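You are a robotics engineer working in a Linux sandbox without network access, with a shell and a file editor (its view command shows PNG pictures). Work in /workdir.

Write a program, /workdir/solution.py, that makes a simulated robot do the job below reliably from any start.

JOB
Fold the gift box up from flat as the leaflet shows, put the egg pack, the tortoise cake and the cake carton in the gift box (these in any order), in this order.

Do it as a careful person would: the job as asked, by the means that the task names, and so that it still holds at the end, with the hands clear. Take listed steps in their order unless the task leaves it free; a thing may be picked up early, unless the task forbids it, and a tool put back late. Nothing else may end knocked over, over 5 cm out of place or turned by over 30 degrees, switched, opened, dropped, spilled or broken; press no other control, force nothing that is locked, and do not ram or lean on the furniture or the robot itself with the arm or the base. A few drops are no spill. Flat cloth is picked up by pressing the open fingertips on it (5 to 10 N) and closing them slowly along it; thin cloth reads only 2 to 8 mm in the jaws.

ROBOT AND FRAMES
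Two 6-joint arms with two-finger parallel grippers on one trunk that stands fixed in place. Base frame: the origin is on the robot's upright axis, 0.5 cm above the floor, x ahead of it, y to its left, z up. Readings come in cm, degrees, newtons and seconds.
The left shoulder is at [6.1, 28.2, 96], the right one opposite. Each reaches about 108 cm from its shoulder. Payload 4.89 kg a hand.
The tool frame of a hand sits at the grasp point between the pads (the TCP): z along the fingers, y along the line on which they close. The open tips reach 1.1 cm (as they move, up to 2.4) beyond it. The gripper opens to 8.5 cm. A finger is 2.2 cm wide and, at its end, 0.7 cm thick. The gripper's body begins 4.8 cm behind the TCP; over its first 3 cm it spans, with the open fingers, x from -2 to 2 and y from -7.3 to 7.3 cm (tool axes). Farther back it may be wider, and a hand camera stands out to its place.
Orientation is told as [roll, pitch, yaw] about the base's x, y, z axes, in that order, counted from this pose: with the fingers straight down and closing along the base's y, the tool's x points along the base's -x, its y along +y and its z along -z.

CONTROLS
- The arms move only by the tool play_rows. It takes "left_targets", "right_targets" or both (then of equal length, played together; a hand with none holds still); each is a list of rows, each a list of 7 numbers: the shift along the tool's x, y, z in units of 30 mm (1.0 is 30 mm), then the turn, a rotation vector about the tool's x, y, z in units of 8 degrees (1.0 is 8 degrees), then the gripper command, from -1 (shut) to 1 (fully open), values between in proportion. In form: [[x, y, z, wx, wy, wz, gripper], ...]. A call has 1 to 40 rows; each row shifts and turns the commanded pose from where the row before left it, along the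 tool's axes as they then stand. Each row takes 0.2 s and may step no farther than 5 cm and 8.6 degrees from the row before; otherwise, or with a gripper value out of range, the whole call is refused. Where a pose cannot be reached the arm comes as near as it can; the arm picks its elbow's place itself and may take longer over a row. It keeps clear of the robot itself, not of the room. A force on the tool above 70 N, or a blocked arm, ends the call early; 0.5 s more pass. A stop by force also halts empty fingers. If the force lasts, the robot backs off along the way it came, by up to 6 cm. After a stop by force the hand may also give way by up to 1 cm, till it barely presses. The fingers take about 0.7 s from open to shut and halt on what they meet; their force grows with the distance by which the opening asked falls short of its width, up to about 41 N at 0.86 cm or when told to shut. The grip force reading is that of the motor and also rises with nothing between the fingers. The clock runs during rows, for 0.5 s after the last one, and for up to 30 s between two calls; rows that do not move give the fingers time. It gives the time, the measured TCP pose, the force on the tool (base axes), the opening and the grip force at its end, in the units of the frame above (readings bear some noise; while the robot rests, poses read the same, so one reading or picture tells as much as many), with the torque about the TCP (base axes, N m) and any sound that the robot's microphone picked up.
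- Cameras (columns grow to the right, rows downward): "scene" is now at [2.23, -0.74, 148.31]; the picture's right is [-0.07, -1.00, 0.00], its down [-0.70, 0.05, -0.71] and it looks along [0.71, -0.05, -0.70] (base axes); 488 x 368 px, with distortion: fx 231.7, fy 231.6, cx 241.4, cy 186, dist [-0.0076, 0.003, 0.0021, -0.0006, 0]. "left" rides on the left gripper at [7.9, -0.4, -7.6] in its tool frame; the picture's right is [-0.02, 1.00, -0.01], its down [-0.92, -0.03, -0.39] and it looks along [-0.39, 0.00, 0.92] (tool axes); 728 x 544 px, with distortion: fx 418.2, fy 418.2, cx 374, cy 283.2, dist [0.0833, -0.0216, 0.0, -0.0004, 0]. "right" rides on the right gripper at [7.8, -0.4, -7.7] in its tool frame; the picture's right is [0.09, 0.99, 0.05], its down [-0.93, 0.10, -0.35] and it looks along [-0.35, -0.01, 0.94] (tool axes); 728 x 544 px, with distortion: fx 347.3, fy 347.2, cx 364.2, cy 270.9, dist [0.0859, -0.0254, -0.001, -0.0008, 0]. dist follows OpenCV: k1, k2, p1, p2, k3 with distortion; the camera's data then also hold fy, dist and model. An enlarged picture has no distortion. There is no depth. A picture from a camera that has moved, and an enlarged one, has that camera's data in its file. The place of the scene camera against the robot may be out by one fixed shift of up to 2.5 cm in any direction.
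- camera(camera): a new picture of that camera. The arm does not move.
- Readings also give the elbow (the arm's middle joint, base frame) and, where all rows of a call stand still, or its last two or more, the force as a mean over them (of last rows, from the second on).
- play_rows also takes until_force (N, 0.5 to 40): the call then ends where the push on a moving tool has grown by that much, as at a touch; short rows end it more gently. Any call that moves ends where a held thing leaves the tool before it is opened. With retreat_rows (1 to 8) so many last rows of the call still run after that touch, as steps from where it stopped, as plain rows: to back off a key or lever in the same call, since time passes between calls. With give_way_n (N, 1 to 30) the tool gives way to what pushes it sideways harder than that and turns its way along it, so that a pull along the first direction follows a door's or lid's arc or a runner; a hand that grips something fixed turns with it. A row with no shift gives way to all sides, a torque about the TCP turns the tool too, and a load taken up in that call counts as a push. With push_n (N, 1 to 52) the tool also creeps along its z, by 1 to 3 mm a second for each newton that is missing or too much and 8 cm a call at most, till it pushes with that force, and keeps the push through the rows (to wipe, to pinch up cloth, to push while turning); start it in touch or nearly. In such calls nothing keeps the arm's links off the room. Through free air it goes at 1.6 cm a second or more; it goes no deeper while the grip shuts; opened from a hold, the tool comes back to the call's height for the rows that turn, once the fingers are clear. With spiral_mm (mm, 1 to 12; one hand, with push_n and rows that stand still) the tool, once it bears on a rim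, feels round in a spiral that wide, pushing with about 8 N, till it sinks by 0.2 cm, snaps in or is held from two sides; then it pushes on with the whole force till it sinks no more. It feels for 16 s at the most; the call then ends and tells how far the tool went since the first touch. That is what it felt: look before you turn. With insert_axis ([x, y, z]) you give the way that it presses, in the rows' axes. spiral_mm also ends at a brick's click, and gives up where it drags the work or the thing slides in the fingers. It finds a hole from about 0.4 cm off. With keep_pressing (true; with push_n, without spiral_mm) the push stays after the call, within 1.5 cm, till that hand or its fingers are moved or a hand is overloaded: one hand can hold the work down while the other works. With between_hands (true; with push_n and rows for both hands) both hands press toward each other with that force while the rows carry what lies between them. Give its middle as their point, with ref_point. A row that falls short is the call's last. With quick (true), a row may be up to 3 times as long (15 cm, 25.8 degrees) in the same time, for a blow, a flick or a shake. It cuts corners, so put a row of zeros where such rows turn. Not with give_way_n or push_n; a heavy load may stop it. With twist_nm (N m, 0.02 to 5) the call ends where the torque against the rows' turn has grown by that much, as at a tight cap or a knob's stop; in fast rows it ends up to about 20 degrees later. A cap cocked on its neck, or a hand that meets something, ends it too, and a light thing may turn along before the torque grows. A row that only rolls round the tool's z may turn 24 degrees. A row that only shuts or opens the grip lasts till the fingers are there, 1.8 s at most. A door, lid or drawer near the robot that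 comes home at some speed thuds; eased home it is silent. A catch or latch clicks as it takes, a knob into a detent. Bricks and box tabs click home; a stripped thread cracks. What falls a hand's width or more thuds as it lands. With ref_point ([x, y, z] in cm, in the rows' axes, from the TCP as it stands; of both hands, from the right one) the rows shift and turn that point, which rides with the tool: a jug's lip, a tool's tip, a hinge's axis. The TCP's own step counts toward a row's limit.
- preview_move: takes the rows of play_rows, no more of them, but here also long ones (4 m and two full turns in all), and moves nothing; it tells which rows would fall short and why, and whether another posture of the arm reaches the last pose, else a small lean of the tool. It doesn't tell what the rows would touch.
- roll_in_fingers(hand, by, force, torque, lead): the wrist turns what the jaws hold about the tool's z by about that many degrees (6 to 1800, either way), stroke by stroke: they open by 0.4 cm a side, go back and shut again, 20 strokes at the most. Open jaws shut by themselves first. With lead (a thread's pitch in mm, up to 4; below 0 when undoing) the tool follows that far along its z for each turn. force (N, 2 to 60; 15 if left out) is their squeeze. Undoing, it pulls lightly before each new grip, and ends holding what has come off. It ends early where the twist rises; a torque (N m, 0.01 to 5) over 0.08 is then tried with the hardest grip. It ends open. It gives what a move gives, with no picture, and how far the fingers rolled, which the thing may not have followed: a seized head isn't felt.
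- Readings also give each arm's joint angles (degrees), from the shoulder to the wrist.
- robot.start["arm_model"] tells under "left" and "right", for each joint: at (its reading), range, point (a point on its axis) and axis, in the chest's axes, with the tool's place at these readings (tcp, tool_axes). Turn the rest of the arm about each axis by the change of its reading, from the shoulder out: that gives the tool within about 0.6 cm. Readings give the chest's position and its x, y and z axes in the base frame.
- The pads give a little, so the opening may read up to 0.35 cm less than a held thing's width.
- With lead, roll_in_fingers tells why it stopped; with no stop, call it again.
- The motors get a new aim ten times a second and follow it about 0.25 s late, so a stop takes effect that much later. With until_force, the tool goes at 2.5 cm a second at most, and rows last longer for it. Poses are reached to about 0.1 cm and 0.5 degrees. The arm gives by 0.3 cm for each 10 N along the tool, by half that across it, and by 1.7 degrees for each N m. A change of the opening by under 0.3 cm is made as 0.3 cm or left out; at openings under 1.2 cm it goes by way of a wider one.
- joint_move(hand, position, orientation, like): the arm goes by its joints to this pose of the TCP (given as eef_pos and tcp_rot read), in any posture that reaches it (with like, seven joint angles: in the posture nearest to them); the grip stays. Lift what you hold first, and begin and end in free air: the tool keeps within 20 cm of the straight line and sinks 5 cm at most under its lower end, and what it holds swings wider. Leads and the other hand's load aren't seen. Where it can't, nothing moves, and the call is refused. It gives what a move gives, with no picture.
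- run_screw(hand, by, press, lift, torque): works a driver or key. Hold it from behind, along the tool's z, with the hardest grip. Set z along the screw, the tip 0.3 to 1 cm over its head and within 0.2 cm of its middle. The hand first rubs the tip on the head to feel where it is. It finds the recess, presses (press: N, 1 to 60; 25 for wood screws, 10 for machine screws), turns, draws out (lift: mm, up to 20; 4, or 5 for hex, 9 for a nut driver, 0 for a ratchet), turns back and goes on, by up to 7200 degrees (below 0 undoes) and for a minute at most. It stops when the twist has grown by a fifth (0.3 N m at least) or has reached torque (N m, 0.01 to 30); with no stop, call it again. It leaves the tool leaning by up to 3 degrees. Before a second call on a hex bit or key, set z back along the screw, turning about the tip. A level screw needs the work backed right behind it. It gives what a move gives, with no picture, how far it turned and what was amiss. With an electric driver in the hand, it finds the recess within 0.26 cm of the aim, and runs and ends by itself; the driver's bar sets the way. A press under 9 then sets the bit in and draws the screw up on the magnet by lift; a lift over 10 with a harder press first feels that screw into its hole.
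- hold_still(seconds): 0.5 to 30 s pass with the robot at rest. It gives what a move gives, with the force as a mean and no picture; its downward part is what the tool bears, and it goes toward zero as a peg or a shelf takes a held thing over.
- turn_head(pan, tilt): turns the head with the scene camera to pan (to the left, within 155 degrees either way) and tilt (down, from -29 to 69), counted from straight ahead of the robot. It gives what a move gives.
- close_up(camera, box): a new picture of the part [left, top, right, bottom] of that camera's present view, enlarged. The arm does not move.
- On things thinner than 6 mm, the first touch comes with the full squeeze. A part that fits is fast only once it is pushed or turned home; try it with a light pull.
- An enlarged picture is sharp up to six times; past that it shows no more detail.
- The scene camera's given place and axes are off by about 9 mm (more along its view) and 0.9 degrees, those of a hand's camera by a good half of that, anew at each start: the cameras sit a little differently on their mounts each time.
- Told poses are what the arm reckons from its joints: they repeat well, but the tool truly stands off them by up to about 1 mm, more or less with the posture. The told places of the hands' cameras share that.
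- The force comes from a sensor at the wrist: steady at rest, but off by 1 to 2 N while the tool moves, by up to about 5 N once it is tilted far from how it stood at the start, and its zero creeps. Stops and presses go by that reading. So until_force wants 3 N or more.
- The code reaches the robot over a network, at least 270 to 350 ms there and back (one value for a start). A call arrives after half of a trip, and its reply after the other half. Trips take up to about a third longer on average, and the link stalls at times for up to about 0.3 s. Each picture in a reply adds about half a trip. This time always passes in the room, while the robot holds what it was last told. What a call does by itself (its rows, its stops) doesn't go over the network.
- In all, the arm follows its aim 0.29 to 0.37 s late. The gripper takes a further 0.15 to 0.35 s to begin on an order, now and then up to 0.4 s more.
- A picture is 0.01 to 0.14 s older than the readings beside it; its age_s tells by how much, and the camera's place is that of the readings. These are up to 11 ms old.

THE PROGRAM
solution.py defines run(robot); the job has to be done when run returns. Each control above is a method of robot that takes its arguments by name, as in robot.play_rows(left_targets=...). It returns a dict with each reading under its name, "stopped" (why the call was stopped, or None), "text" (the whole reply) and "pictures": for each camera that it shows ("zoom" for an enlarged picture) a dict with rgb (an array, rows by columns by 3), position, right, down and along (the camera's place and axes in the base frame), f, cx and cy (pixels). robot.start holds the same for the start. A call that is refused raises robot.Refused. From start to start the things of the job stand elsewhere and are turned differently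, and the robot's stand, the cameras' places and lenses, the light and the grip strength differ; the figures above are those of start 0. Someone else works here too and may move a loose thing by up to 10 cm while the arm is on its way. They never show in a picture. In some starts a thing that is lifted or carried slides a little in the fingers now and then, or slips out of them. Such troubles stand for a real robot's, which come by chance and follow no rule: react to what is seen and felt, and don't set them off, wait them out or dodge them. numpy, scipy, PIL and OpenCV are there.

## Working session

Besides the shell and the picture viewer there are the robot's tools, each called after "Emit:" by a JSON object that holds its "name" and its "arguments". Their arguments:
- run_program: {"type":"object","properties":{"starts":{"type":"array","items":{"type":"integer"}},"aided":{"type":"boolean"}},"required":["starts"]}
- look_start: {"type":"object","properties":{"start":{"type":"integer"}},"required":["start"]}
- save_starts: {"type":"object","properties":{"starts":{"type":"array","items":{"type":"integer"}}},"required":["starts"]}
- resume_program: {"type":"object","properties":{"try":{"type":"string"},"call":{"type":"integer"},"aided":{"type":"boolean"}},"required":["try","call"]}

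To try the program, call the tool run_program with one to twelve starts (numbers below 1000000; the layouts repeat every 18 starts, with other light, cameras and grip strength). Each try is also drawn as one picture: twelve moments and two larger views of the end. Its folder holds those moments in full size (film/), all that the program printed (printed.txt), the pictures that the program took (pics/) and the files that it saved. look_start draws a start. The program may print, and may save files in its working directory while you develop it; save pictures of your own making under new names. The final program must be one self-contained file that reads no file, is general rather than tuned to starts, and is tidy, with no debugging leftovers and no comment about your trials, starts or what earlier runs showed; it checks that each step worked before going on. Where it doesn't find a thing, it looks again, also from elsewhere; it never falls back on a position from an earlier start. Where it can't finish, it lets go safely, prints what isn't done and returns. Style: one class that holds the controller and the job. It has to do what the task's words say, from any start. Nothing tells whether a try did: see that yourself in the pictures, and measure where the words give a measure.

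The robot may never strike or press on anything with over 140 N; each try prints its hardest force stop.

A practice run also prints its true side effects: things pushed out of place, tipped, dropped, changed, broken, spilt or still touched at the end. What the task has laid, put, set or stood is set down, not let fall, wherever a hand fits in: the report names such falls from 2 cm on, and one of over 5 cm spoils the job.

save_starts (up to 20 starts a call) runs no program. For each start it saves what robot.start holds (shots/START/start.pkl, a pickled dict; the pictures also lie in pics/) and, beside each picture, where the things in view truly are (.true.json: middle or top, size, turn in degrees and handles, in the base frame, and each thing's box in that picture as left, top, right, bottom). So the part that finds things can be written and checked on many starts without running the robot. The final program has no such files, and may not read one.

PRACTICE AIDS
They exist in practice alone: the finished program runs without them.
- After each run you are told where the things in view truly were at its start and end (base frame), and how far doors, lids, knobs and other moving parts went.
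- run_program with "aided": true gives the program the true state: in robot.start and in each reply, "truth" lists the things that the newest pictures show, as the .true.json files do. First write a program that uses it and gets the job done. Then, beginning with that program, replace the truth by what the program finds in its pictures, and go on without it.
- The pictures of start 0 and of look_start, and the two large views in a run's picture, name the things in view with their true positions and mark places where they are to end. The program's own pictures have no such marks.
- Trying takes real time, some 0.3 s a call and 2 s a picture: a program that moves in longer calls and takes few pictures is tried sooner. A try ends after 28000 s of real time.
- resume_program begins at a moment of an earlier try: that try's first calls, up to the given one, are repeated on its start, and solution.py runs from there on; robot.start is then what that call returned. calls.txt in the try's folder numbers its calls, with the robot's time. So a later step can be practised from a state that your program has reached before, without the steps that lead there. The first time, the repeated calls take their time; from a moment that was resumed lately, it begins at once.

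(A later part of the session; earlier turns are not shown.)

Emit:
{"name": "run_program", "arguments": {"starts": [3600,3601,3602,3603,3604,3605,3606,3607,3608]}}

```text
start 3600: the program ran to its end; ended at 771 s after 349 calls; force stops 0; side effects: none; picture: runs/073_start3600/film.png
truly, at the start (base frame, cm): gift box middle [77.0, -18.1, 73.6], turned -76.0 degrees; egg pack middle [85.8, 15.9, 76.8], turned 106.0 degrees; gift box inside top [77.4, -18.0, 73.7], turned -76.0 degrees; tortoise cake middle [77.9, 17.4, 75.3], turned -14.0 degrees; cake carton middle [69.3, 15.1, 75.8], turned 74.0 degrees; gift box right front ear middle [71.3, -32.0, 73.6], turned to 0.0 degrees (shut 90.0, open 0.0); gift box front wall middle [68.3, -20.2, 73.6], turned to 0.0 degrees (shut 90.0, open 0.0); sweets tray middle [77.6, 16.2, 74.2], turned -92.0 degrees; gift box right outer wall middle [79.9, -29.9, 73.6], turned to 0.0 degrees (shut 90.0, open 0.0); gift box right wall top middle [80.6, -32.7, 73.6], turned to 0.0 degrees (shut 90.0, open 0.0); gift box left front ear middle [65.6, -8.4, 73.6], turned to 0.0 degrees (shut 90.0, open 0.0); gift box right inner wall middle [81.2, -35.4, 73.6], turned to 0.0 degrees (shut 90.0, open 0.0); gift box left outer wall middle [74.1, -6.2, 73.6], turned to 0.0 degrees (shut 90.0, open 0.0); gift box right back ear middle [88.4, -27.8, 73.6], turned to 0.0 degrees (shut 90.0, open 0.0); gift box left wall top middle [73.4, -3.5, 73.6], turned to 0.0 degrees (shut 90.0, open 0.0); gift box back wall middle [85.7, -15.9, 73.6], turned to 0.0 degrees (shut 90.0, open 0.0)
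truly, at the end (base frame, cm): gift box middle [69.3, -14.7, 73.6], turned -76.0 degrees; egg pack middle [67.8, -8.9, 76.5], turned -166.0 degrees; gift box inside top [69.7, -14.6, 73.7], turned -76.0 degrees; tortoise cake middle [69.5, -15.1, 75.0], turned -14.0 degrees; cake carton middle [70.8, -21.2, 75.5], turned -166.0 degrees; gift box right wall top middle [71.5, -23.8, 78.8], turned to 88.6 degrees (shut 90.0, open 0.0); gift box left wall top middle [67.1, -5.6, 78.8], turned to 88.8 degrees (shut 90.0, open 0.0); gift box back wall middle [75.5, -13.2, 76.2], turned to 89.1 degrees (shut 90.0, open 0.0); gift box front wall middle [63.1, -16.2, 76.2], turned to 90.2 degrees (shut 90.0, open 0.0); gift box right inner wall middle [71.5, -23.6, 76.3], turned to 90.6 degrees (shut 90.0, open 0.0); gift box right outer wall middle [71.6, -24.1, 76.2], turned to 89.5 degrees (shut 90.0, open 0.0); gift box left inner wall middle [67.1, -5.9, 76.3], turned to 90.4 degrees (shut 90.0, open 0.0); gift box right back ear middle [75.0, -23.0, 76.1], turned to 89.6 degrees (shut 90.0, open 0.0); gift box right front ear middle [68.1, -24.7, 76.0], turned to 89.6 degrees (shut 90.0, open 0.0); gift box left outer wall middle [67.0, -5.4, 76.2], turned to 89.5 degrees (shut 90.0, open 0.0); gift box left back ear middle [70.6, -4.8, 76.1], turned to 89.6 degrees (shut 90.0, open 0.0)
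truly, parts that move: gift box right front ear turns from 90 (shut) to 0 (open) degrees: 0 at the start, -33.7 to 143.7 on the way, 89.6 at the end; gift box front wall turns from 90 (shut) to 0 (open) degrees: 0 at the start, 0 to 151.2 on the way, 90.2 at the end; gift box right outer wall turns from 90 (shut) to 0 (open) degrees: 0 at the start, 0 to 91.1 on the way, 89.5 at the end; gift box right wall top turns from 90 (shut) to 0 (open) degrees: 0 at the start, 0 to 101 on the way, 88.6 at the end; gift box left front ear turns from 90 (shut) to 0 (open) degrees: 0 at the start, -33.7 to 144.7 on the way, 89.6 at the end; gift box right inner wall turns from 90 (shut) to 0 (open) degrees: 0 at the start, 0 to 106.9 on the way, 90.6 at the end; gift box left outer wall turns from 90 (shut) to 0 (open) degrees: 0 at the start, 0 to 90.5 on the way, 89.5 at the end; gift box right back ear turns from 90 (shut) to 0 (open) degrees: 0 at the start, -35.9 to 144.7 on the way, 89.6 at the end

start 3601: the program ran to its end; ended at 708 s after 318 calls; force stops 0; side effects: none; picture: runs/073_start3601/film.png
truly, at the start (base frame, cm): gift box middle [84.1, -18.1, 73.8], turned -79.0 degrees; egg pack middle [86.4, 17.6, 76.7], turned -54.0 degrees; gift box inside top [84.5, -18.0, 73.9], turned -79.0 degrees; tortoise cake middle [77.4, 15.8, 75.4], turned -105.0 degrees; cake carton middle [70.2, 11.1, 76.0], turned 94.0 degrees; gift box front wall middle [75.3, -19.8, 73.8], turned to 0.0 degrees (shut 90.0, open 0.0); sweets tray middle [78.4, 14.8, 74.4], turned -73.0 degrees; gift box right front ear middle [77.8, -31.7, 73.8], turned to 0.0 degrees (shut 90.0, open 0.0); gift box left front ear middle [73.0, -7.9, 73.8], turned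 to 0.0 degrees (shut 90.0, open 0.0); gift box right outer wall middle [86.5, -30.0, 73.8], turned to 0.0 degrees (shut 90.0, open 0.0); gift box left outer wall middle [81.7, -6.1, 73.8], turned to 0.0 degrees (shut 90.0, open 0.0); gift box right wall top middle [87.0, -32.8, 73.8], turned to 0.0 degrees (shut 90.0, open 0.0); gift box left wall top middle [81.1, -3.3, 73.8], turned to 0.0 degrees (shut 90.0, open 0.0); gift box right inner wall middle [87.6, -35.5, 73.8], turned to 0.0 degrees (shut 90.0, open 0.0)
truly, at the end (base frame, cm): gift box middle [70.1, -14.1, 73.8], turned -79.0 degrees; egg pack middle [69.0, -8.0, 76.4], turned 11.0 degrees; gift box inside top [70.5, -14.1, 73.9], turned -79.0 degrees; tortoise cake middle [70.1, -13.8, 75.2], turned -105.0 degrees; cake carton middle [71.0, -20.1, 75.8], turned -169.0 degrees; gift box left wall top middle [68.2, -4.9, 79.0], turned to 89.1 degrees (shut 90.0, open 0.0); gift box right wall top middle [71.9, -23.3, 79.0], turned to 89.5 degrees (shut 90.0, open 0.0); gift box back wall middle [76.3, -12.9, 76.4], turned to 89.4 degrees (shut 90.0, open 0.0); gift box front wall middle [63.8, -15.4, 76.4], turned to 89.9 degrees (shut 90.0, open 0.0); gift box left inner wall middle [68.3, -5.2, 76.4], turned to 90.1 degrees (shut 90.0, open 0.0); gift box right inner wall middle [71.9, -23.0, 76.4], turned to 89.7 degrees (shut 90.0, open 0.0); gift box left outer wall middle [68.2, -4.7, 76.4], turned to 89.5 degrees (shut 90.0, open 0.0); gift box right outer wall middle [72.0, -23.6, 76.4], turned to 89.5 degrees (shut 90.0, open 0.0); gift box left back ear middle [71.7, -4.3, 76.2], turned to 89.6 degrees (shut 90.0, open 0.0); gift box left front ear middle [64.7, -5.7, 76.2], turned to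 89.6 degrees (shut 90.0, open 0.0); gift box right back ear middle [75.4, -22.6, 76.2], turned to 89.6 degrees (shut 90.0, open 0.0)
truly, parts that move: gift box front wall turns from 90 (shut) to 0 (open) degrees: 0 at the start, 0 to 150.6 on the way, 89.9 at the end; gift box right front ear turns from 90 (shut) to 0 (open) degrees: 0 at the start, -30.6 to 145.6 on the way, 89.6 at the end; gift box left front ear turns from 90 (shut) to 0 (open) degrees: 0 at the start, -30.6 to 143.3 on the way, 89.6 at the end; gift box right outer wall turns from 90 (shut) to 0 (open) degrees: 0 at the start, 0 to 91 on the way, 89.5 at the end; gift box left outer wall turns from 90 (shut) to 0 (open) degrees: 0 at the start, 0 to 90.5 on the way, 89.5 at the end; gift box right wall top turns from 90 (shut) to 0 (open) degrees: 0 at the start, -0.2 to 102.8 on the way, 89.5 at the end; gift box left wall top turns from 90 (shut) to 0 (open) degrees: 0 at the start, 0 to 103.7 on the way, 89.1 at the end; gift box right inner wall turns from 90 (shut) to 0 (open) degrees: 0 at the start, 0 to 107.1 on the way, 89.7 at the end

start 3602: the program ran to its end; ended at 721 s after 326 calls; force stops 0; side effects: none; picture: runs/073_start3602/film.png
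truly, at the start (base frame, cm): gift box middle [79.9, -20.3, 73.6], turned -57.0 degrees; egg pack middle [71.8, 16.9, 76.7], turned 118.0 degrees; gift box inside top [80.2, -20.1, 73.7], turned -57.0 degrees; tortoise cake middle [63.0, 15.4, 75.2], turned -174.0 degrees; cake carton middle [55.3, 13.4, 75.9], turned 113.0 degrees; gift box front wall middle [72.4, -25.3, 73.6], turned to 0.0 degrees (shut 90.0, open 0.0); gift box right front ear middle [79.2, -35.3, 73.6], turned to 0.0 degrees (shut 90.0, open 0.0); gift box left front ear middle [65.8, -15.1, 73.6], turned to 0.0 degrees (shut 90.0, open 0.0); gift box right outer wall middle [86.6, -30.5, 73.6], turned to 0.0 degrees (shut 90.0, open 0.0); gift box right wall top middle [88.2, -32.9, 73.6], turned to 0.0 degrees (shut 90.0, open 0.0); gift box right inner wall middle [89.7, -35.2, 73.6], turned to 0.0 degrees (shut 90.0, open 0.0); sweets tray middle [63.0, 14.2, 74.2], turned -80.0 degrees; gift box left outer wall middle [73.2, -10.2, 73.6], turned to 0.0 degrees (shut 90.0, open 0.0); gift box left wall top middle [71.6, -7.8, 73.6], turned to 0.0 degrees (shut 90.0, open 0.0); gift box back wall middle [87.4, -15.4, 73.6], turned to 0.0 degrees (shut 90.0, open 0.0); gift box right back ear middle [93.9, -25.6, 73.6], turned to 0.0 degrees (shut 90.0, open 0.0)
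truly, at the end (base frame, cm): gift box middle [70.6, -19.5, 73.6], turned -56.0 degrees; egg pack middle [67.3, -14.2, 76.5], turned -146.0 degrees; gift box inside top [71.0, -19.3, 73.7], turned -56.0 degrees; tortoise cake middle [70.6, -19.3, 74.9], turned -175.0 degrees; cake carton middle [73.7, -24.6, 75.6], turned -148.0 degrees; gift box left wall top middle [65.4, -11.7, 78.8], turned to 88.5 degrees (shut 90.0, open 0.0); gift box right wall top middle [75.8, -27.3, 78.8], turned to 89.0 degrees (shut 90.0, open 0.0); gift box back wall middle [75.9, -16.0, 76.2], turned to 89.3 degrees (shut 90.0, open 0.0); gift box front wall middle [65.3, -23.0, 76.2], turned to 89.9 degrees (shut 90.0, open 0.0); gift box left inner wall middle [65.6, -11.9, 76.3], turned to 90.7 degrees (shut 90.0, open 0.0); gift box right inner wall middle [75.7, -27.1, 76.3], turned to 90.2 degrees (shut 90.0, open 0.0); gift box left outer wall middle [65.3, -11.5, 76.2], turned to 89.5 degrees (shut 90.0, open 0.0); gift box right outer wall middle [75.9, -27.5, 76.2], turned to 89.5 degrees (shut 90.0, open 0.0); gift box left back ear middle [68.4, -9.7, 76.1], turned to 89.6 degrees (shut 90.0, open 0.0); gift box left front ear middle [62.5, -13.7, 76.1], turned to 89.6 degrees (shut 90.0, open 0.0); gift box right back ear middle [78.8, -25.3, 76.1], turned to 89.6 degrees (shut 90.0, open 0.0)
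truly, parts that move: gift box front wall turns from 90 (shut) to 0 (open) degrees: 0 at the start, 0 to 150.1 on the way, 89.9 at the end; gift box right front ear turns from 90 (shut) to 0 (open) degrees: 0 at the start, -28.1 to 144 on the way, 89.6 at the end; gift box left front ear turns from 90 (shut) to 0 (open) degrees: 0 at the start, -28.1 to 144 on the way, 89.6 at the end; gift box right outer wall turns from 90 (shut) to 0 (open) degrees: 0 at the start, 0 to 91 on the way, 89.5 at the end; gift box right wall top turns from 90 (shut) to 0 (open) degrees: 0 at the start, 0 to 104 on the way, 89 at the end; gift box right inner wall turns from 90 (shut) to 0 (open) degrees: 0 at the start, 0 to 108 on the way, 90.2 at the end; gift box left outer wall turns from 90 (shut) to 0 (open) degrees: 0 at the start, 0 to 90.5 on the way, 89.5 at the end; gift box left wall top turns from 90 (shut) to 0 (open) degrees: 0 at the start, 0 to 101.7 on the way, 88.5 at the end

start 3603: the program ran to its end; ended at 645 s after 304 calls; force stops 0; side effects: none; picture: runs/073_start3603/film.png
truly, at the start (base frame, cm): gift box middle [42.8, -9.6, 73.3], turned -87.0 degrees; egg pack middle [51.9, 23.9, 76.5], turned -99.0 degrees; gift box inside top [43.1, -9.6, 73.4], turned -87.0 degrees; tortoise cake middle [44.9, 24.4, 74.8], turned 179.0 degrees; cake carton middle [36.4, 26.2, 75.4], turned 100.0 degrees; gift box right back ear middle [52.2, -21.3, 73.3], turned to 0.0 degrees (shut 90.0, open 0.0); gift box back wall middle [51.7, -9.1, 73.3], turned to 0.0 degrees (shut 90.0, open 0.0); gift box leaflet middle [74.8, -7.2, 86.4], turned -91.0 degrees; gift box right outer wall middle [43.4, -21.8, 73.3], turned to 0.0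 degrees (shut 90.0, open 0.0); gift box right wall top middle [43.6, -24.6, 73.3], turned to 0.0 degrees (shut 90.0, open 0.0); gift box right inner wall middle [43.7, -27.4, 73.3], turned to 0.0 degrees (shut 90.0, open 0.0); gift box right front ear middle [34.6, -22.2, 73.3], turned to 0.0 degrees (shut 90.0, open 0.0); gift box left back ear middle [50.9, 3.0, 73.3], turned to 0.0 degrees (shut 90.0, open 0.0); gift box front wall middle [33.8, -10.1, 73.3], turned to 0.0 degrees (shut 90.0, open 0.0); gift box left outer wall middle [42.1, 2.6, 73.3], turned to 0.0 degrees (shut 90.0, open 0.0); gift box left wall top middle [41.9, 5.4, 73.3], turned to 0.0 degrees (shut 90.0, open 0.0)
truly, at the end (base frame, cm): gift box middle [43.3, -10.6, 73.2], turned -86.0 degrees; egg pack middle [43.0, -4.3, 76.3], turned 4.0 degrees; gift box inside top [43.7, -10.5, 73.3], turned -86.0 degrees; tortoise cake middle [43.5, -10.5, 74.6], turned 174.0 degrees; cake carton middle [43.9, -16.7, 75.2], turned -176.0 degrees; gift box left wall top middle [42.7, -1.2, 78.5], turned to 89.5 degrees (shut 90.0, open 0.0); gift box right wall top middle [43.9, -19.9, 78.5], turned to 88.9 degrees (shut 90.0, open 0.0); gift box back wall middle [49.7, -10.2, 75.9], turned to 89.2 degrees (shut 90.0, open 0.0); gift box front wall middle [37.0, -11.0, 75.9], turned to 89.4 degrees (shut 90.0, open 0.0); gift box left inner wall middle [42.7, -1.5, 75.9], turned to 89.7 degrees (shut 90.0, open 0.0); gift box right inner wall middle [43.9, -19.6, 75.9], turned to 90.3 degrees (shut 90.0, open 0.0); gift box right outer wall middle [43.9, -20.2, 75.9], turned to 89.5 degrees (shut 90.0, open 0.0); gift box left outer wall middle [42.7, -1.0, 75.9], turned to 89.5 degrees (shut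 90.0, open 0.0); gift box left back ear middle [46.3, -1.0, 75.7], turned to 89.6 degrees (shut 90.0, open 0.0); gift box right back ear middle [47.5, -19.7, 75.7], turned to 89.6 degrees (shut 90.0, open 0.0); gift box left front ear middle [39.2, -1.5, 75.7], turned to 89.6 degrees (shut 90.0, open 0.0)
truly, parts that move: gift box right back ear turns from 90 (shut) to 0 (open) degrees: 0 at the start, -41.3 to 145.8 on the way, 89.6 at the end; gift box back wall turns from 90 (shut) to 0 (open) degrees: 0 at the start, 0 to 152.9 on the way, 89.2 at the end; gift box right outer wall turns from 90 (shut) to 0 (open) degrees: 0 at the start, 0 to 90.9 on the way, 89.5 at the end; gift box right wall top turns from 90 (shut) to 0 (open) degrees: 0 at the start, -1.1 to 102.1 on the way, 88.9 at the end; gift box right inner wall turns from 90 (shut) to 0 (open) degrees: 0 at the start, 0 to 107 on the way, 90.3 at the end; gift box right front ear turns from 90 (shut) to 0 (open) degrees: 0 at the start, -42.3 to 143.7 on the way, 89.6 at the end; gift box left back ear turns from 90 (shut) to 0 (open) degrees: 0 at the start, -41.3 to 144.4 on the way, 89.6 at the end; gift box front wall turns from 90 (shut) to 0 (open) degrees: 0 at the start, 0 to 153.1 on the way, 89.4 at the end

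start 3604: the program ran to its end; ended at 675 s after 317 calls; force stops 0; side effects: none; picture: runs/073_start3604/film.png
truly, at the start (base frame, cm): gift box middle [47.8, -19.3, 73.7], turned -81.0 degrees; egg pack middle [52.0, 17.8, 76.8], turned -76.0 degrees; gift box inside top [48.2, -19.3, 73.8], turned -81.0 degrees; tortoise cake middle [42.7, 15.3, 75.4], turned -17.0 degrees; cake carton middle [36.0, 10.9, 75.9], turned -75.0 degrees; sweets tray middle [43.8, 14.7, 74.3], turned -68.0 degrees; gift box right outer wall middle [49.8, -31.4, 73.7], turned to 0.0 degrees (shut 90.0, open 0.0); gift box back wall middle [56.7, -17.9, 73.7], turned to 0.0 degrees (shut 90.0, open 0.0); gift box right back ear middle [58.5, -29.9, 73.7], turned to 0.0 degrees (shut 90.0, open 0.0); gift box right wall top middle [50.3, -34.2, 73.7], turned to 0.0 degrees (shut 90.0, open 0.0); gift box left inner wall middle [44.9, -1.7, 73.7], turned to 0.0 degrees (shut 90.0, open 0.0); gift box front wall middle [39.0, -20.8, 73.7], turned to 0.0 degrees (shut 90.0, open 0.0); gift box right inner wall middle [50.7, -36.9, 73.7], turned to 0.0 degrees (shut 90.0, open 0.0); gift box right front ear middle [41.1, -32.7, 73.7], turned to 0.0 degrees (shut 90.0, open 0.0); gift box left back ear middle [54.5, -5.9, 73.7], turned to 0.0 degrees (shut 90.0, open 0.0); gift box left wall top middle [45.4, -4.5, 73.7], turned to 0.0 degrees (shut 90.0, open 0.0)
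truly, at the end (base frame, cm): gift box middle [50.2, -20.7, 73.7], turned -80.0 degrees; egg pack middle [49.2, -14.6, 76.6], turned 12.0 degrees; gift box inside top [50.6, -20.7, 73.8], turned -80.0 degrees; tortoise cake middle [50.0, -20.9, 75.1], turned -18.0 degrees; cake carton middle [51.4, -27.1, 75.6], turned 10.0 degrees; gift box right wall top middle [51.8, -30.0, 78.9], turned to 89.9 degrees (shut 90.0, open 0.0); gift box left wall top middle [48.7, -11.5, 78.9], turned to 89.5 degrees (shut 90.0, open 0.0); gift box back wall middle [56.5, -19.7, 76.3], turned to 89.4 degrees (shut 90.0, open 0.0); gift box front wall middle [43.9, -21.8, 76.3], turned to 89.4 degrees (shut 90.0, open 0.0); gift box right inner wall middle [51.7, -29.7, 76.4], turned to 89.4 degrees (shut 90.0, open 0.0); gift box left inner wall middle [48.7, -11.8, 76.4], turned to 89.7 degrees (shut 90.0, open 0.0); gift box right outer wall middle [51.8, -30.2, 76.3], turned to 89.5 degrees (shut 90.0, open 0.0); gift box left outer wall middle [48.6, -11.3, 76.3], turned to 89.5 degrees (shut 90.0, open 0.0); gift box right back ear middle [55.3, -29.4, 76.2], turned to 89.6 degrees (shut 90.0, open 0.0); gift box right front ear middle [48.3, -30.6, 76.2], turned to 89.6 degrees (shut 90.0, open 0.0); gift box left back ear middle [52.2, -10.9, 76.2], turned to 89.6 degrees (shut 90.0, open 0.0)
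truly, parts that move: gift box right outer wall turns from 90 (shut) to 0 (open) degrees: 0 at the start, 0 to 90.9 on the way, 89.5 at the end; gift box back wall turns from 90 (shut) to 0 (open) degrees: 0 at the start, 0 to 154 on the way, 89.4 at the end; gift box right back ear turns from 90 (shut) to 0 (open) degrees: 0 at the start, -46.2 to 144 on the way, 89.6 at the end; gift box right wall top turns from 90 (shut) to 0 (open) degrees: 0 at the start, 0 to 100.4 on the way, 89.9 at the end; gift box left inner wall turns from 90 (shut) to 0 (open) degrees: 0 at the start, -0.6 to 96.9 on the way, 89.7 at the end; gift box front wall turns from 90 (shut) to 0 (open) degrees: 0 at the start, 0 to 151.1 on the way, 89.4 at the end; gift box right inner wall turns from 90 (shut) to 0 (open) degrees: 0 at the start, 0 to 105.9 on the way, 89.4 at the end; gift box right front ear turns from 90 (shut) to 0 (open) degrees: 0 at the start, -32.9 to 144.4 on the way, 89.6 at the end

start 3605: the program ran to its end; ended at 644 s after 298 calls; force stops 0; side effects: none; picture: runs/073_start3605/film.png
truly, at the start (base frame, cm): gift box middle [48.5, -25.5, 73.9], turned -105.0 degrees; egg pack middle [68.9, 3.5, 77.1], turned 77.0 degrees; gift box inside top [48.9, -25.6, 74.0], turned -105.0 degrees; tortoise cake middle [61.4, 5.1, 75.5], turned -75.0 degrees; cake carton middle [53.9, 6.7, 76.1], turned 73.0 degrees; sweets tray middle [61.0, 5.6, 74.4], turned -101.0 degrees; gift box right back ear middle [53.9, -39.5, 73.9], turned to 0.0 degrees (shut 90.0, open 0.0); gift box left inner wall middle [53.0, -8.3, 73.9], turned to 0.0 degrees (shut 90.0, open 0.0); gift box right wall top middle [44.7, -40.0, 73.9], turned to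 0.0 degrees (shut 90.0, open 0.0); gift box right outer wall middle [45.4, -37.3, 73.9], turned to 0.0 degrees (shut 90.0, open 0.0); gift box right inner wall middle [43.9, -42.7, 73.9], turned to 0.0 degrees (shut 90.0, open 0.0); gift box left wall top middle [52.3, -10.9, 73.9], turned to 0.0 degrees (shut 90.0, open 0.0); gift box back wall middle [57.1, -27.8, 73.9], turned to 0.0 degrees (shut 90.0, open 0.0); gift box leaflet middle [81.1, -33.7, 87.1], turned -99.0 degrees; gift box right front ear middle [36.9, -35.0, 73.9], turned to 0.0 degrees (shut 90.0, open 0.0); gift box left front ear middle [43.0, -11.5, 73.9], turned to 0.0 degrees (shut 90.0, open 0.0)
truly, at the end (base frame, cm): gift box middle [48.8, -26.8, 73.9], turned -105.0 degrees; egg pack middle [50.6, -20.6, 76.9], turned 165.0 degrees; gift box inside top [49.2, -26.9, 74.0], turned -105.0 degrees; tortoise cake middle [49.0, -26.5, 75.3], turned -76.0 degrees; cake carton middle [47.2, -32.7, 75.9], turned 165.0 degrees; gift box left wall top middle [51.2, -17.7, 79.1], turned to 88.9 degrees (shut 90.0, open 0.0); gift box right wall top middle [46.5, -35.9, 79.1], turned to 89.2 degrees (shut 90.0, open 0.0); gift box front wall middle [42.7, -25.2, 76.5], turned to 89.4 degrees (shut 90.0, open 0.0); gift box back wall middle [55.0, -28.4, 76.5], turned to 89.4 degrees (shut 90.0, open 0.0); gift box left inner wall middle [51.1, -18.0, 76.6], turned to 90.3 degrees (shut 90.0, open 0.0); gift box right inner wall middle [46.5, -35.6, 76.6], turned to 90.0 degrees (shut 90.0, open 0.0); gift box left outer wall middle [51.2, -17.5, 76.5], turned to 89.5 degrees (shut 90.0, open 0.0); gift box right outer wall middle [46.4, -36.1, 76.5], turned to 89.5 degrees (shut 90.0, open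 0.0); gift box left front ear middle [47.7, -16.8, 76.4], turned to 89.6 degrees (shut 90.0, open 0.0); gift box left back ear middle [54.6, -18.6, 76.4], turned to 89.6 degrees (shut 90.0, open 0.0); gift box right front ear middle [43.0, -35.0, 76.4], turned to 89.6 degrees (shut 90.0, open 0.0)
truly, parts that move: gift box right back ear turns from 90 (shut) to 0 (open) degrees: 0 at the start, -42.4 to 144.3 on the way, 89.6 at the end; gift box left inner wall turns from 90 (shut) to 0 (open) degrees: 0 at the start, 0 to 105.8 on the way, 90.3 at the end; gift box right wall top turns from 90 (shut) to 0 (open) degrees: 0 at the start, 0 to 101.1 on the way, 89.2 at the end; gift box right outer wall turns from 90 (shut) to 0 (open) degrees: 0 at the start, 0 to 91 on the way, 89.5 at the end; gift box right inner wall turns from 90 (shut) to 0 (open) degrees: 0 at the start, -0.4 to 106.6 on the way, 90 at the end; gift box left wall top turns from 90 (shut) to 0 (open) degrees: 0 at the start, 0 to 101.6 on the way, 88.9 at the end; gift box back wall turns from 90 (shut) to 0 (open) degrees: 0 at the start, 0 to 153.1 on the way, 89.4 at the end; gift box right front ear turns from 90 (shut) to 0 (open) degrees: 0 at the start, -33.1 to 144.3 on the way, 89.6 at the end

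start 3606: the program ran to its end; ended at 637 s after 299 calls; force stops 0; side effects: none; picture: runs/073_start3606/film.png
truly, at the start (base frame, cm): gift box middle [48.7, -20.3, 75.0], turned -94.0 degrees; egg pack middle [62.9, 18.4, 78.2], turned 107.0 degrees; gift box inside top [49.1, -20.4, 75.1], turned -94.0 degrees; tortoise cake middle [54.1, 15.1, 76.5], turned -53.0 degrees; cake carton middle [46.3, 10.5, 77.1], turned -67.0 degrees; sweets tray middle [55.4, 15.2, 75.6], turned -64.0 degrees; gift box left inner wall middle [49.9, -2.6, 75.0], turned to 0.0 degrees (shut 90.0, open 0.0); gift box left wall top middle [49.7, -5.3, 75.0], turned to 0.0 degrees (shut 90.0, open 0.0); gift box leaflet middle [82.0, -23.2, 88.2], turned -96.0 degrees; gift box right back ear middle [56.7, -33.0, 75.0], turned to 0.0 degrees (shut 90.0, open 0.0); gift box back wall middle [57.7, -20.9, 75.0], turned to 0.0 degrees (shut 90.0, open 0.0); gift box left outer wall middle [49.5, -8.2, 75.0], turned to 0.0 degrees (shut 90.0, open 0.0); gift box right outer wall middle [48.0, -32.5, 75.0], turned to 0.0 degrees (shut 90.0, open 0.0); gift box left back ear middle [58.3, -8.8, 75.0], turned to 0.0 degrees (shut 90.0, open 0.0); gift box right wall top middle [47.8, -35.3, 75.0], turned to 0.0 degrees (shut 90.0, open 0.0); gift box right inner wall middle [47.6, -38.1, 75.0], turned to 0.0 degrees (shut 90.0, open 0.0)
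truly, at the end (base frame, cm): gift box middle [49.3, -21.9, 75.0], turned -94.0 degrees; egg pack middle [49.6, -15.7, 77.9], turned 179.0 degrees; gift box inside top [49.7, -21.9, 75.1], turned -94.0 degrees; tortoise cake middle [49.3, -22.0, 76.3], turned -54.0 degrees; cake carton middle [49.0, -28.3, 76.8], turned -4.0 degrees; gift box right wall top middle [48.7, -31.2, 80.2], turned to 89.0 degrees (shut 90.0, open 0.0); gift box left wall top middle [49.9, -12.5, 80.2], turned to 88.9 degrees (shut 90.0, open 0.0); gift box back wall middle [55.6, -22.3, 77.6], turned to 89.4 degrees (shut 90.0, open 0.0); gift box front wall middle [42.9, -21.5, 77.6], turned to 89.4 degrees (shut 90.0, open 0.0); gift box right inner wall middle [48.7, -30.9, 77.6], turned to 90.2 degrees (shut 90.0, open 0.0); gift box left inner wall middle [49.9, -12.8, 77.6], turned to 90.4 degrees (shut 90.0, open 0.0); gift box right outer wall middle [48.7, -31.5, 77.6], turned to 89.5 degrees (shut 90.0, open 0.0); gift box left outer wall middle [49.9, -12.3, 77.6], turned to 89.5 degrees (shut 90.0, open 0.0); gift box right back ear middle [52.2, -31.4, 77.5], turned to 89.6 degrees (shut 90.0, open 0.0); gift box right front ear middle [45.1, -31.0, 77.5], turned to 89.6 degrees (shut 90.0, open 0.0); gift box left back ear middle [53.4, -12.8, 77.5], turned to 89.6 degrees (shut 90.0, open 0.0)
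truly, parts that move: gift box left inner wall turns from 90 (shut) to 0 (open) degrees: 0 at the start, 0 to 106.2 on the way, 90.4 at the end; gift box left wall top turns from 90 (shut) to 0 (open) degrees: 0 at the start, 0 to 103.7 on the way, 88.9 at the end; gift box right back ear turns from 90 (shut) to 0 (open) degrees: 0 at the start, -46.2 to 143.8 on the way, 89.6 at the end; gift box back wall turns from 90 (shut) to 0 (open) degrees: 0 at the start, 0 to 154 on the way, 89.4 at the end; gift box left outer wall turns from 90 (shut) to 0 (open) degrees: 0 at the start, 0 to 90.5 on the way, 89.5 at the end; gift box right outer wall turns from 90 (shut) to 0 (open) degrees: 0 at the start, 0 to 90.7 on the way, 89.5 at the end; gift box left back ear turns from 90 (shut) to 0 (open) degrees: 0 at the start, -46.2 to 144.8 on the way, 89.6 at the end; gift box right wall top turns from 90 (shut) to 0 (open) degrees: 0 at the start, 0 to 100.8 on the way, 89 at the end

start 3607: the program ran to its end; ended at 687 s after 320 calls; force stops 0; side effects: none; picture: runs/073_start3607/film.png
truly, at the start (base frame, cm): gift box middle [50.8, -22.1, 74.2], turned -80.0 degrees; egg pack middle [54.1, 18.3, 77.2], turned -56.0 degrees; gift box inside top [51.2, -22.1, 74.3], turned -80.0 degrees; tortoise cake middle [47.6, 14.3, 76.0], turned -117.0 degrees; cake carton middle [37.8, 13.7, 76.4], turned 65.0 degrees; gift box leaflet middle [82.0, -16.7, 87.4], turned -83.0 degrees; sweets tray middle [46.4, 15.1, 74.8], turned -73.0 degrees; gift box back wall middle [59.6, -20.5, 74.2], turned to 0.0 degrees (shut 90.0, open 0.0); gift box right back ear middle [61.6, -32.5, 74.2], turned to 0.0 degrees (shut 90.0, open 0.0);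 gift box right outer wall middle [53.0, -34.1, 74.2], turned to 0.0 degrees (shut 90.0, open 0.0); gift box right wall top middle [53.5, -36.9, 74.2], turned to 0.0 degrees (shut 90.0, open 0.0); gift box right inner wall middle [54.0, -39.7, 74.2], turned to 0.0 degrees (shut 90.0, open 0.0); gift box left inner wall middle [47.6, -4.6, 74.2], turned to 0.0 degrees (shut 90.0, open 0.0); gift box left back ear middle [57.2, -8.6, 74.2], turned to 0.0 degrees (shut 90.0, open 0.0); gift box left wall top middle [48.1, -7.4, 74.2], turned to 0.0 degrees (shut 90.0, open 0.0); gift box front wall middle [42.0, -23.8, 74.2], turned to 0.0 degrees (shut 90.0, open 0.0)
truly, at the end (base frame, cm): gift box middle [51.7, -24.1, 74.2], turned -79.0 degrees; egg pack middle [50.8, -18.0, 77.0], turned 11.0 degrees; gift box inside top [52.1, -24.0, 74.3], turned -79.0 degrees; tortoise cake middle [51.8, -23.7, 75.7], turned -118.0 degrees; cake carton middle [52.9, -29.9, 76.1], turned -169.0 degrees; gift box left wall top middle [50.0, -14.8, 79.4], turned to 89.4 degrees (shut 90.0, open 0.0); gift box right wall top middle [53.4, -33.3, 79.4], turned to 89.9 degrees (shut 90.0, open 0.0); gift box back wall middle [58.0, -22.9, 76.8], turned to 89.2 degrees (shut 90.0, open 0.0); gift box front wall middle [45.5, -25.2, 76.8], turned to 89.4 degrees (shut 90.0, open 0.0); gift box left inner wall middle [50.1, -15.1, 76.9], turned to 89.8 degrees (shut 90.0, open 0.0); gift box right inner wall middle [53.4, -33.0, 76.9], turned to 89.3 degrees (shut 90.0, open 0.0); gift box left outer wall middle [50.0, -14.6, 76.9], turned to 89.5 degrees (shut 90.0, open 0.0); gift box right outer wall middle [53.5, -33.5, 76.9], turned to 89.5 degrees (shut 90.0, open 0.0); gift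 box left back ear middle [53.5, -14.2, 76.7], turned to 89.6 degrees (shut 90.0, open 0.0); gift box right back ear middle [56.9, -32.6, 76.7], turned to 89.6 degrees (shut 90.0, open 0.0); gift box left front ear middle [46.5, -15.5, 76.7], turned to 89.6 degrees (shut 90.0, open 0.0)
truly, parts that move: gift box back wall turns from 90 (shut) to 0 (open) degrees: 0 at the start, 0 to 153 on the way, 89.2 at the end; gift box right back ear turns from 90 (shut) to 0 (open) degrees: 0 at the start, -41.9 to 144.5 on the way, 89.6 at the end; gift box right outer wall turns from 90 (shut) to 0 (open) degrees: 0 at the start, 0 to 91 on the way, 89.5 at the end; gift box right wall top turns from 90 (shut) to 0 (open) degrees: 0 at the start, -0.5 to 102.6 on the way, 89.9 at the end; gift box right inner wall turns from 90 (shut) to 0 (open) degrees: 0 at the start, 0 to 94.7 on the way, 89.3 at the end; gift box left inner wall turns from 90 (shut) to 0 (open) degrees: 0 at the start, -1.6 to 106.8 on the way, 89.8 at the end; gift box left back ear turns from 90 (shut) to 0 (open) degrees: 0 at the start, -41.9 to 145.8 on the way, 89.6 at the end; gift box left wall top turns from 90 (shut) to 0 (open) degrees: 0 at the start, 0 to 103 on the way, 89.4 at the end

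start 3608: the program ran to its end; ended at 668 s after 305 calls; force stops 0; side effects: none; picture: runs/073_start3608/film.png
truly, at the start (base frame, cm): gift box middle [55.9, -11.0, 74.8], turned -77.0 degrees; egg pack middle [61.2, 25.7, 77.9], turned 100.0 degrees; gift box inside top [56.3, -10.9, 74.9], turned -77.0 degrees; tortoise cake middle [53.2, 26.2, 76.4], turned -82.0 degrees; cake carton middle [44.1, 25.6, 77.1], turned 154.0 degrees; sweets tray middle [52.5, 25.9, 75.4], turned -86.0 degrees; gift box front wall middle [47.2, -13.0, 74.8], turned to 0.0 degrees (shut 90.0, open 0.0); gift box right outer wall middle [58.6, -22.9, 74.8], turned to 0.0 degrees (shut 90.0, open 0.0); gift box right front ear middle [50.0, -24.8, 74.8], turned to 0.0 degrees (shut 90.0, open 0.0); gift box right wall top middle [59.2, -25.6, 74.8], turned to 0.0 degrees (shut 90.0, open 0.0); gift box right inner wall middle [59.8, -28.4, 74.8], turned to 0.0 degrees (shut 90.0, open 0.0); gift box back wall middle [64.6, -9.0, 74.8], turned to 0.0 degrees (shut 90.0, open 0.0); gift box right back ear middle [67.2, -20.9, 74.8], turned to 0.0 degrees (shut 90.0, open 0.0); gift box left outer wall middle [53.2, 0.9, 74.8], turned to 0.0 degrees (shut 90.0, open 0.0); gift box left front ear middle [44.6, -1.1, 74.8], turned to 0.0 degrees (shut 90.0, open 0.0); gift box left wall top middle [52.6, 3.7, 74.8], turned to 0.0 degrees (shut 90.0, open 0.0)
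truly, at the end (base frame, cm): gift box middle [56.8, -12.4, 74.8], turned -77.0 degrees; egg pack middle [55.1, -6.2, 77.7], turned -164.0 degrees; gift box inside top [57.2, -12.3, 74.9], turned -77.0 degrees; tortoise cake middle [56.8, -12.0, 76.2], turned -82.0 degrees; cake carton middle [58.1, -18.3, 76.9], turned -167.0 degrees; gift box left wall top middle [54.6, -3.3, 80.1], turned to 89.8 degrees (shut 90.0, open 0.0); gift box right wall top middle [59.0, -21.5, 80.1], turned to 89.7 degrees (shut 90.0, open 0.0); gift box back wall middle [63.0, -10.9, 77.5], turned to 89.4 degrees (shut 90.0, open 0.0); gift box front wall middle [50.6, -13.9, 77.5], turned to 89.4 degrees (shut 90.0, open 0.0); gift box left inner wall middle [54.7, -3.6, 77.5], turned to 89.5 degrees (shut 90.0, open 0.0); gift box right inner wall middle [58.9, -21.3, 77.5], turned to 89.5 degrees (shut 90.0, open 0.0); gift box left outer wall middle [54.6, -3.1, 77.5], turned to 89.5 degrees (shut 90.0, open 0.0); gift box right outer wall middle [59.0, -21.8, 77.5], turned to 89.5 degrees (shut 90.0, open 0.0); gift box left back ear middle [58.1, -2.5, 77.3], turned to 89.6 degrees (shut 90.0, open 0.0); gift box left front ear middle [51.2, -4.1, 77.3], turned to 89.6 degrees (shut 90.0, open 0.0); gift box right front ear middle [55.5, -22.3, 77.3], turned to 89.6 degrees (shut 90.0, open 0.0)
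truly, parts that move: gift box front wall turns from 90 (shut) to 0 (open) degrees: 0 at the start, 0 to 152.7 on the way, 89.4 at the end; gift box right outer wall turns from 90 (shut) to 0 (open) degrees: 0 at the start, 0 to 90.9 on the way, 89.5 at the end; gift box right front ear turns from 90 (shut) to 0 (open) degrees: 0 at the start, -40.5 to 144.6 on the way, 89.6 at the end; gift box right wall top turns from 90 (shut) to 0 (open) degrees: 0 at the start, 0 to 103.1 on the way, 89.7 at the end; gift box right inner wall turns from 90 (shut) to 0 (open) degrees: 0 at the start, 0 to 107.5 on the way, 89.5 at the end; gift box back wall turns from 90 (shut) to 0 (open) degrees: 0 at the start, 0 to 152 on the way, 89.4 at the end; gift box right back ear turns from 90 (shut) to 0 (open) degrees: 0 at the start, -37.2 to 143.7 on the way, 89.6 at the end; gift box left outer wall turns from 90 (shut) to 0 (open) degrees: 0 at the start, 0 to 90.5 on the way, 89.5 at the end
```

```bash
cd /workdir && for d in runs/073_*; do echo "$d: $(cat $d/printed.txt | head -5)"; done
```

```text
runs/073_start3600: 
runs/073_start3601: 
runs/073_start3602: 
runs/073_start3603: 
runs/073_start3604: 
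runs/073_start3605: 
runs/073_start3606: 
runs/073_start3607: 
runs/073_start3608: 
```

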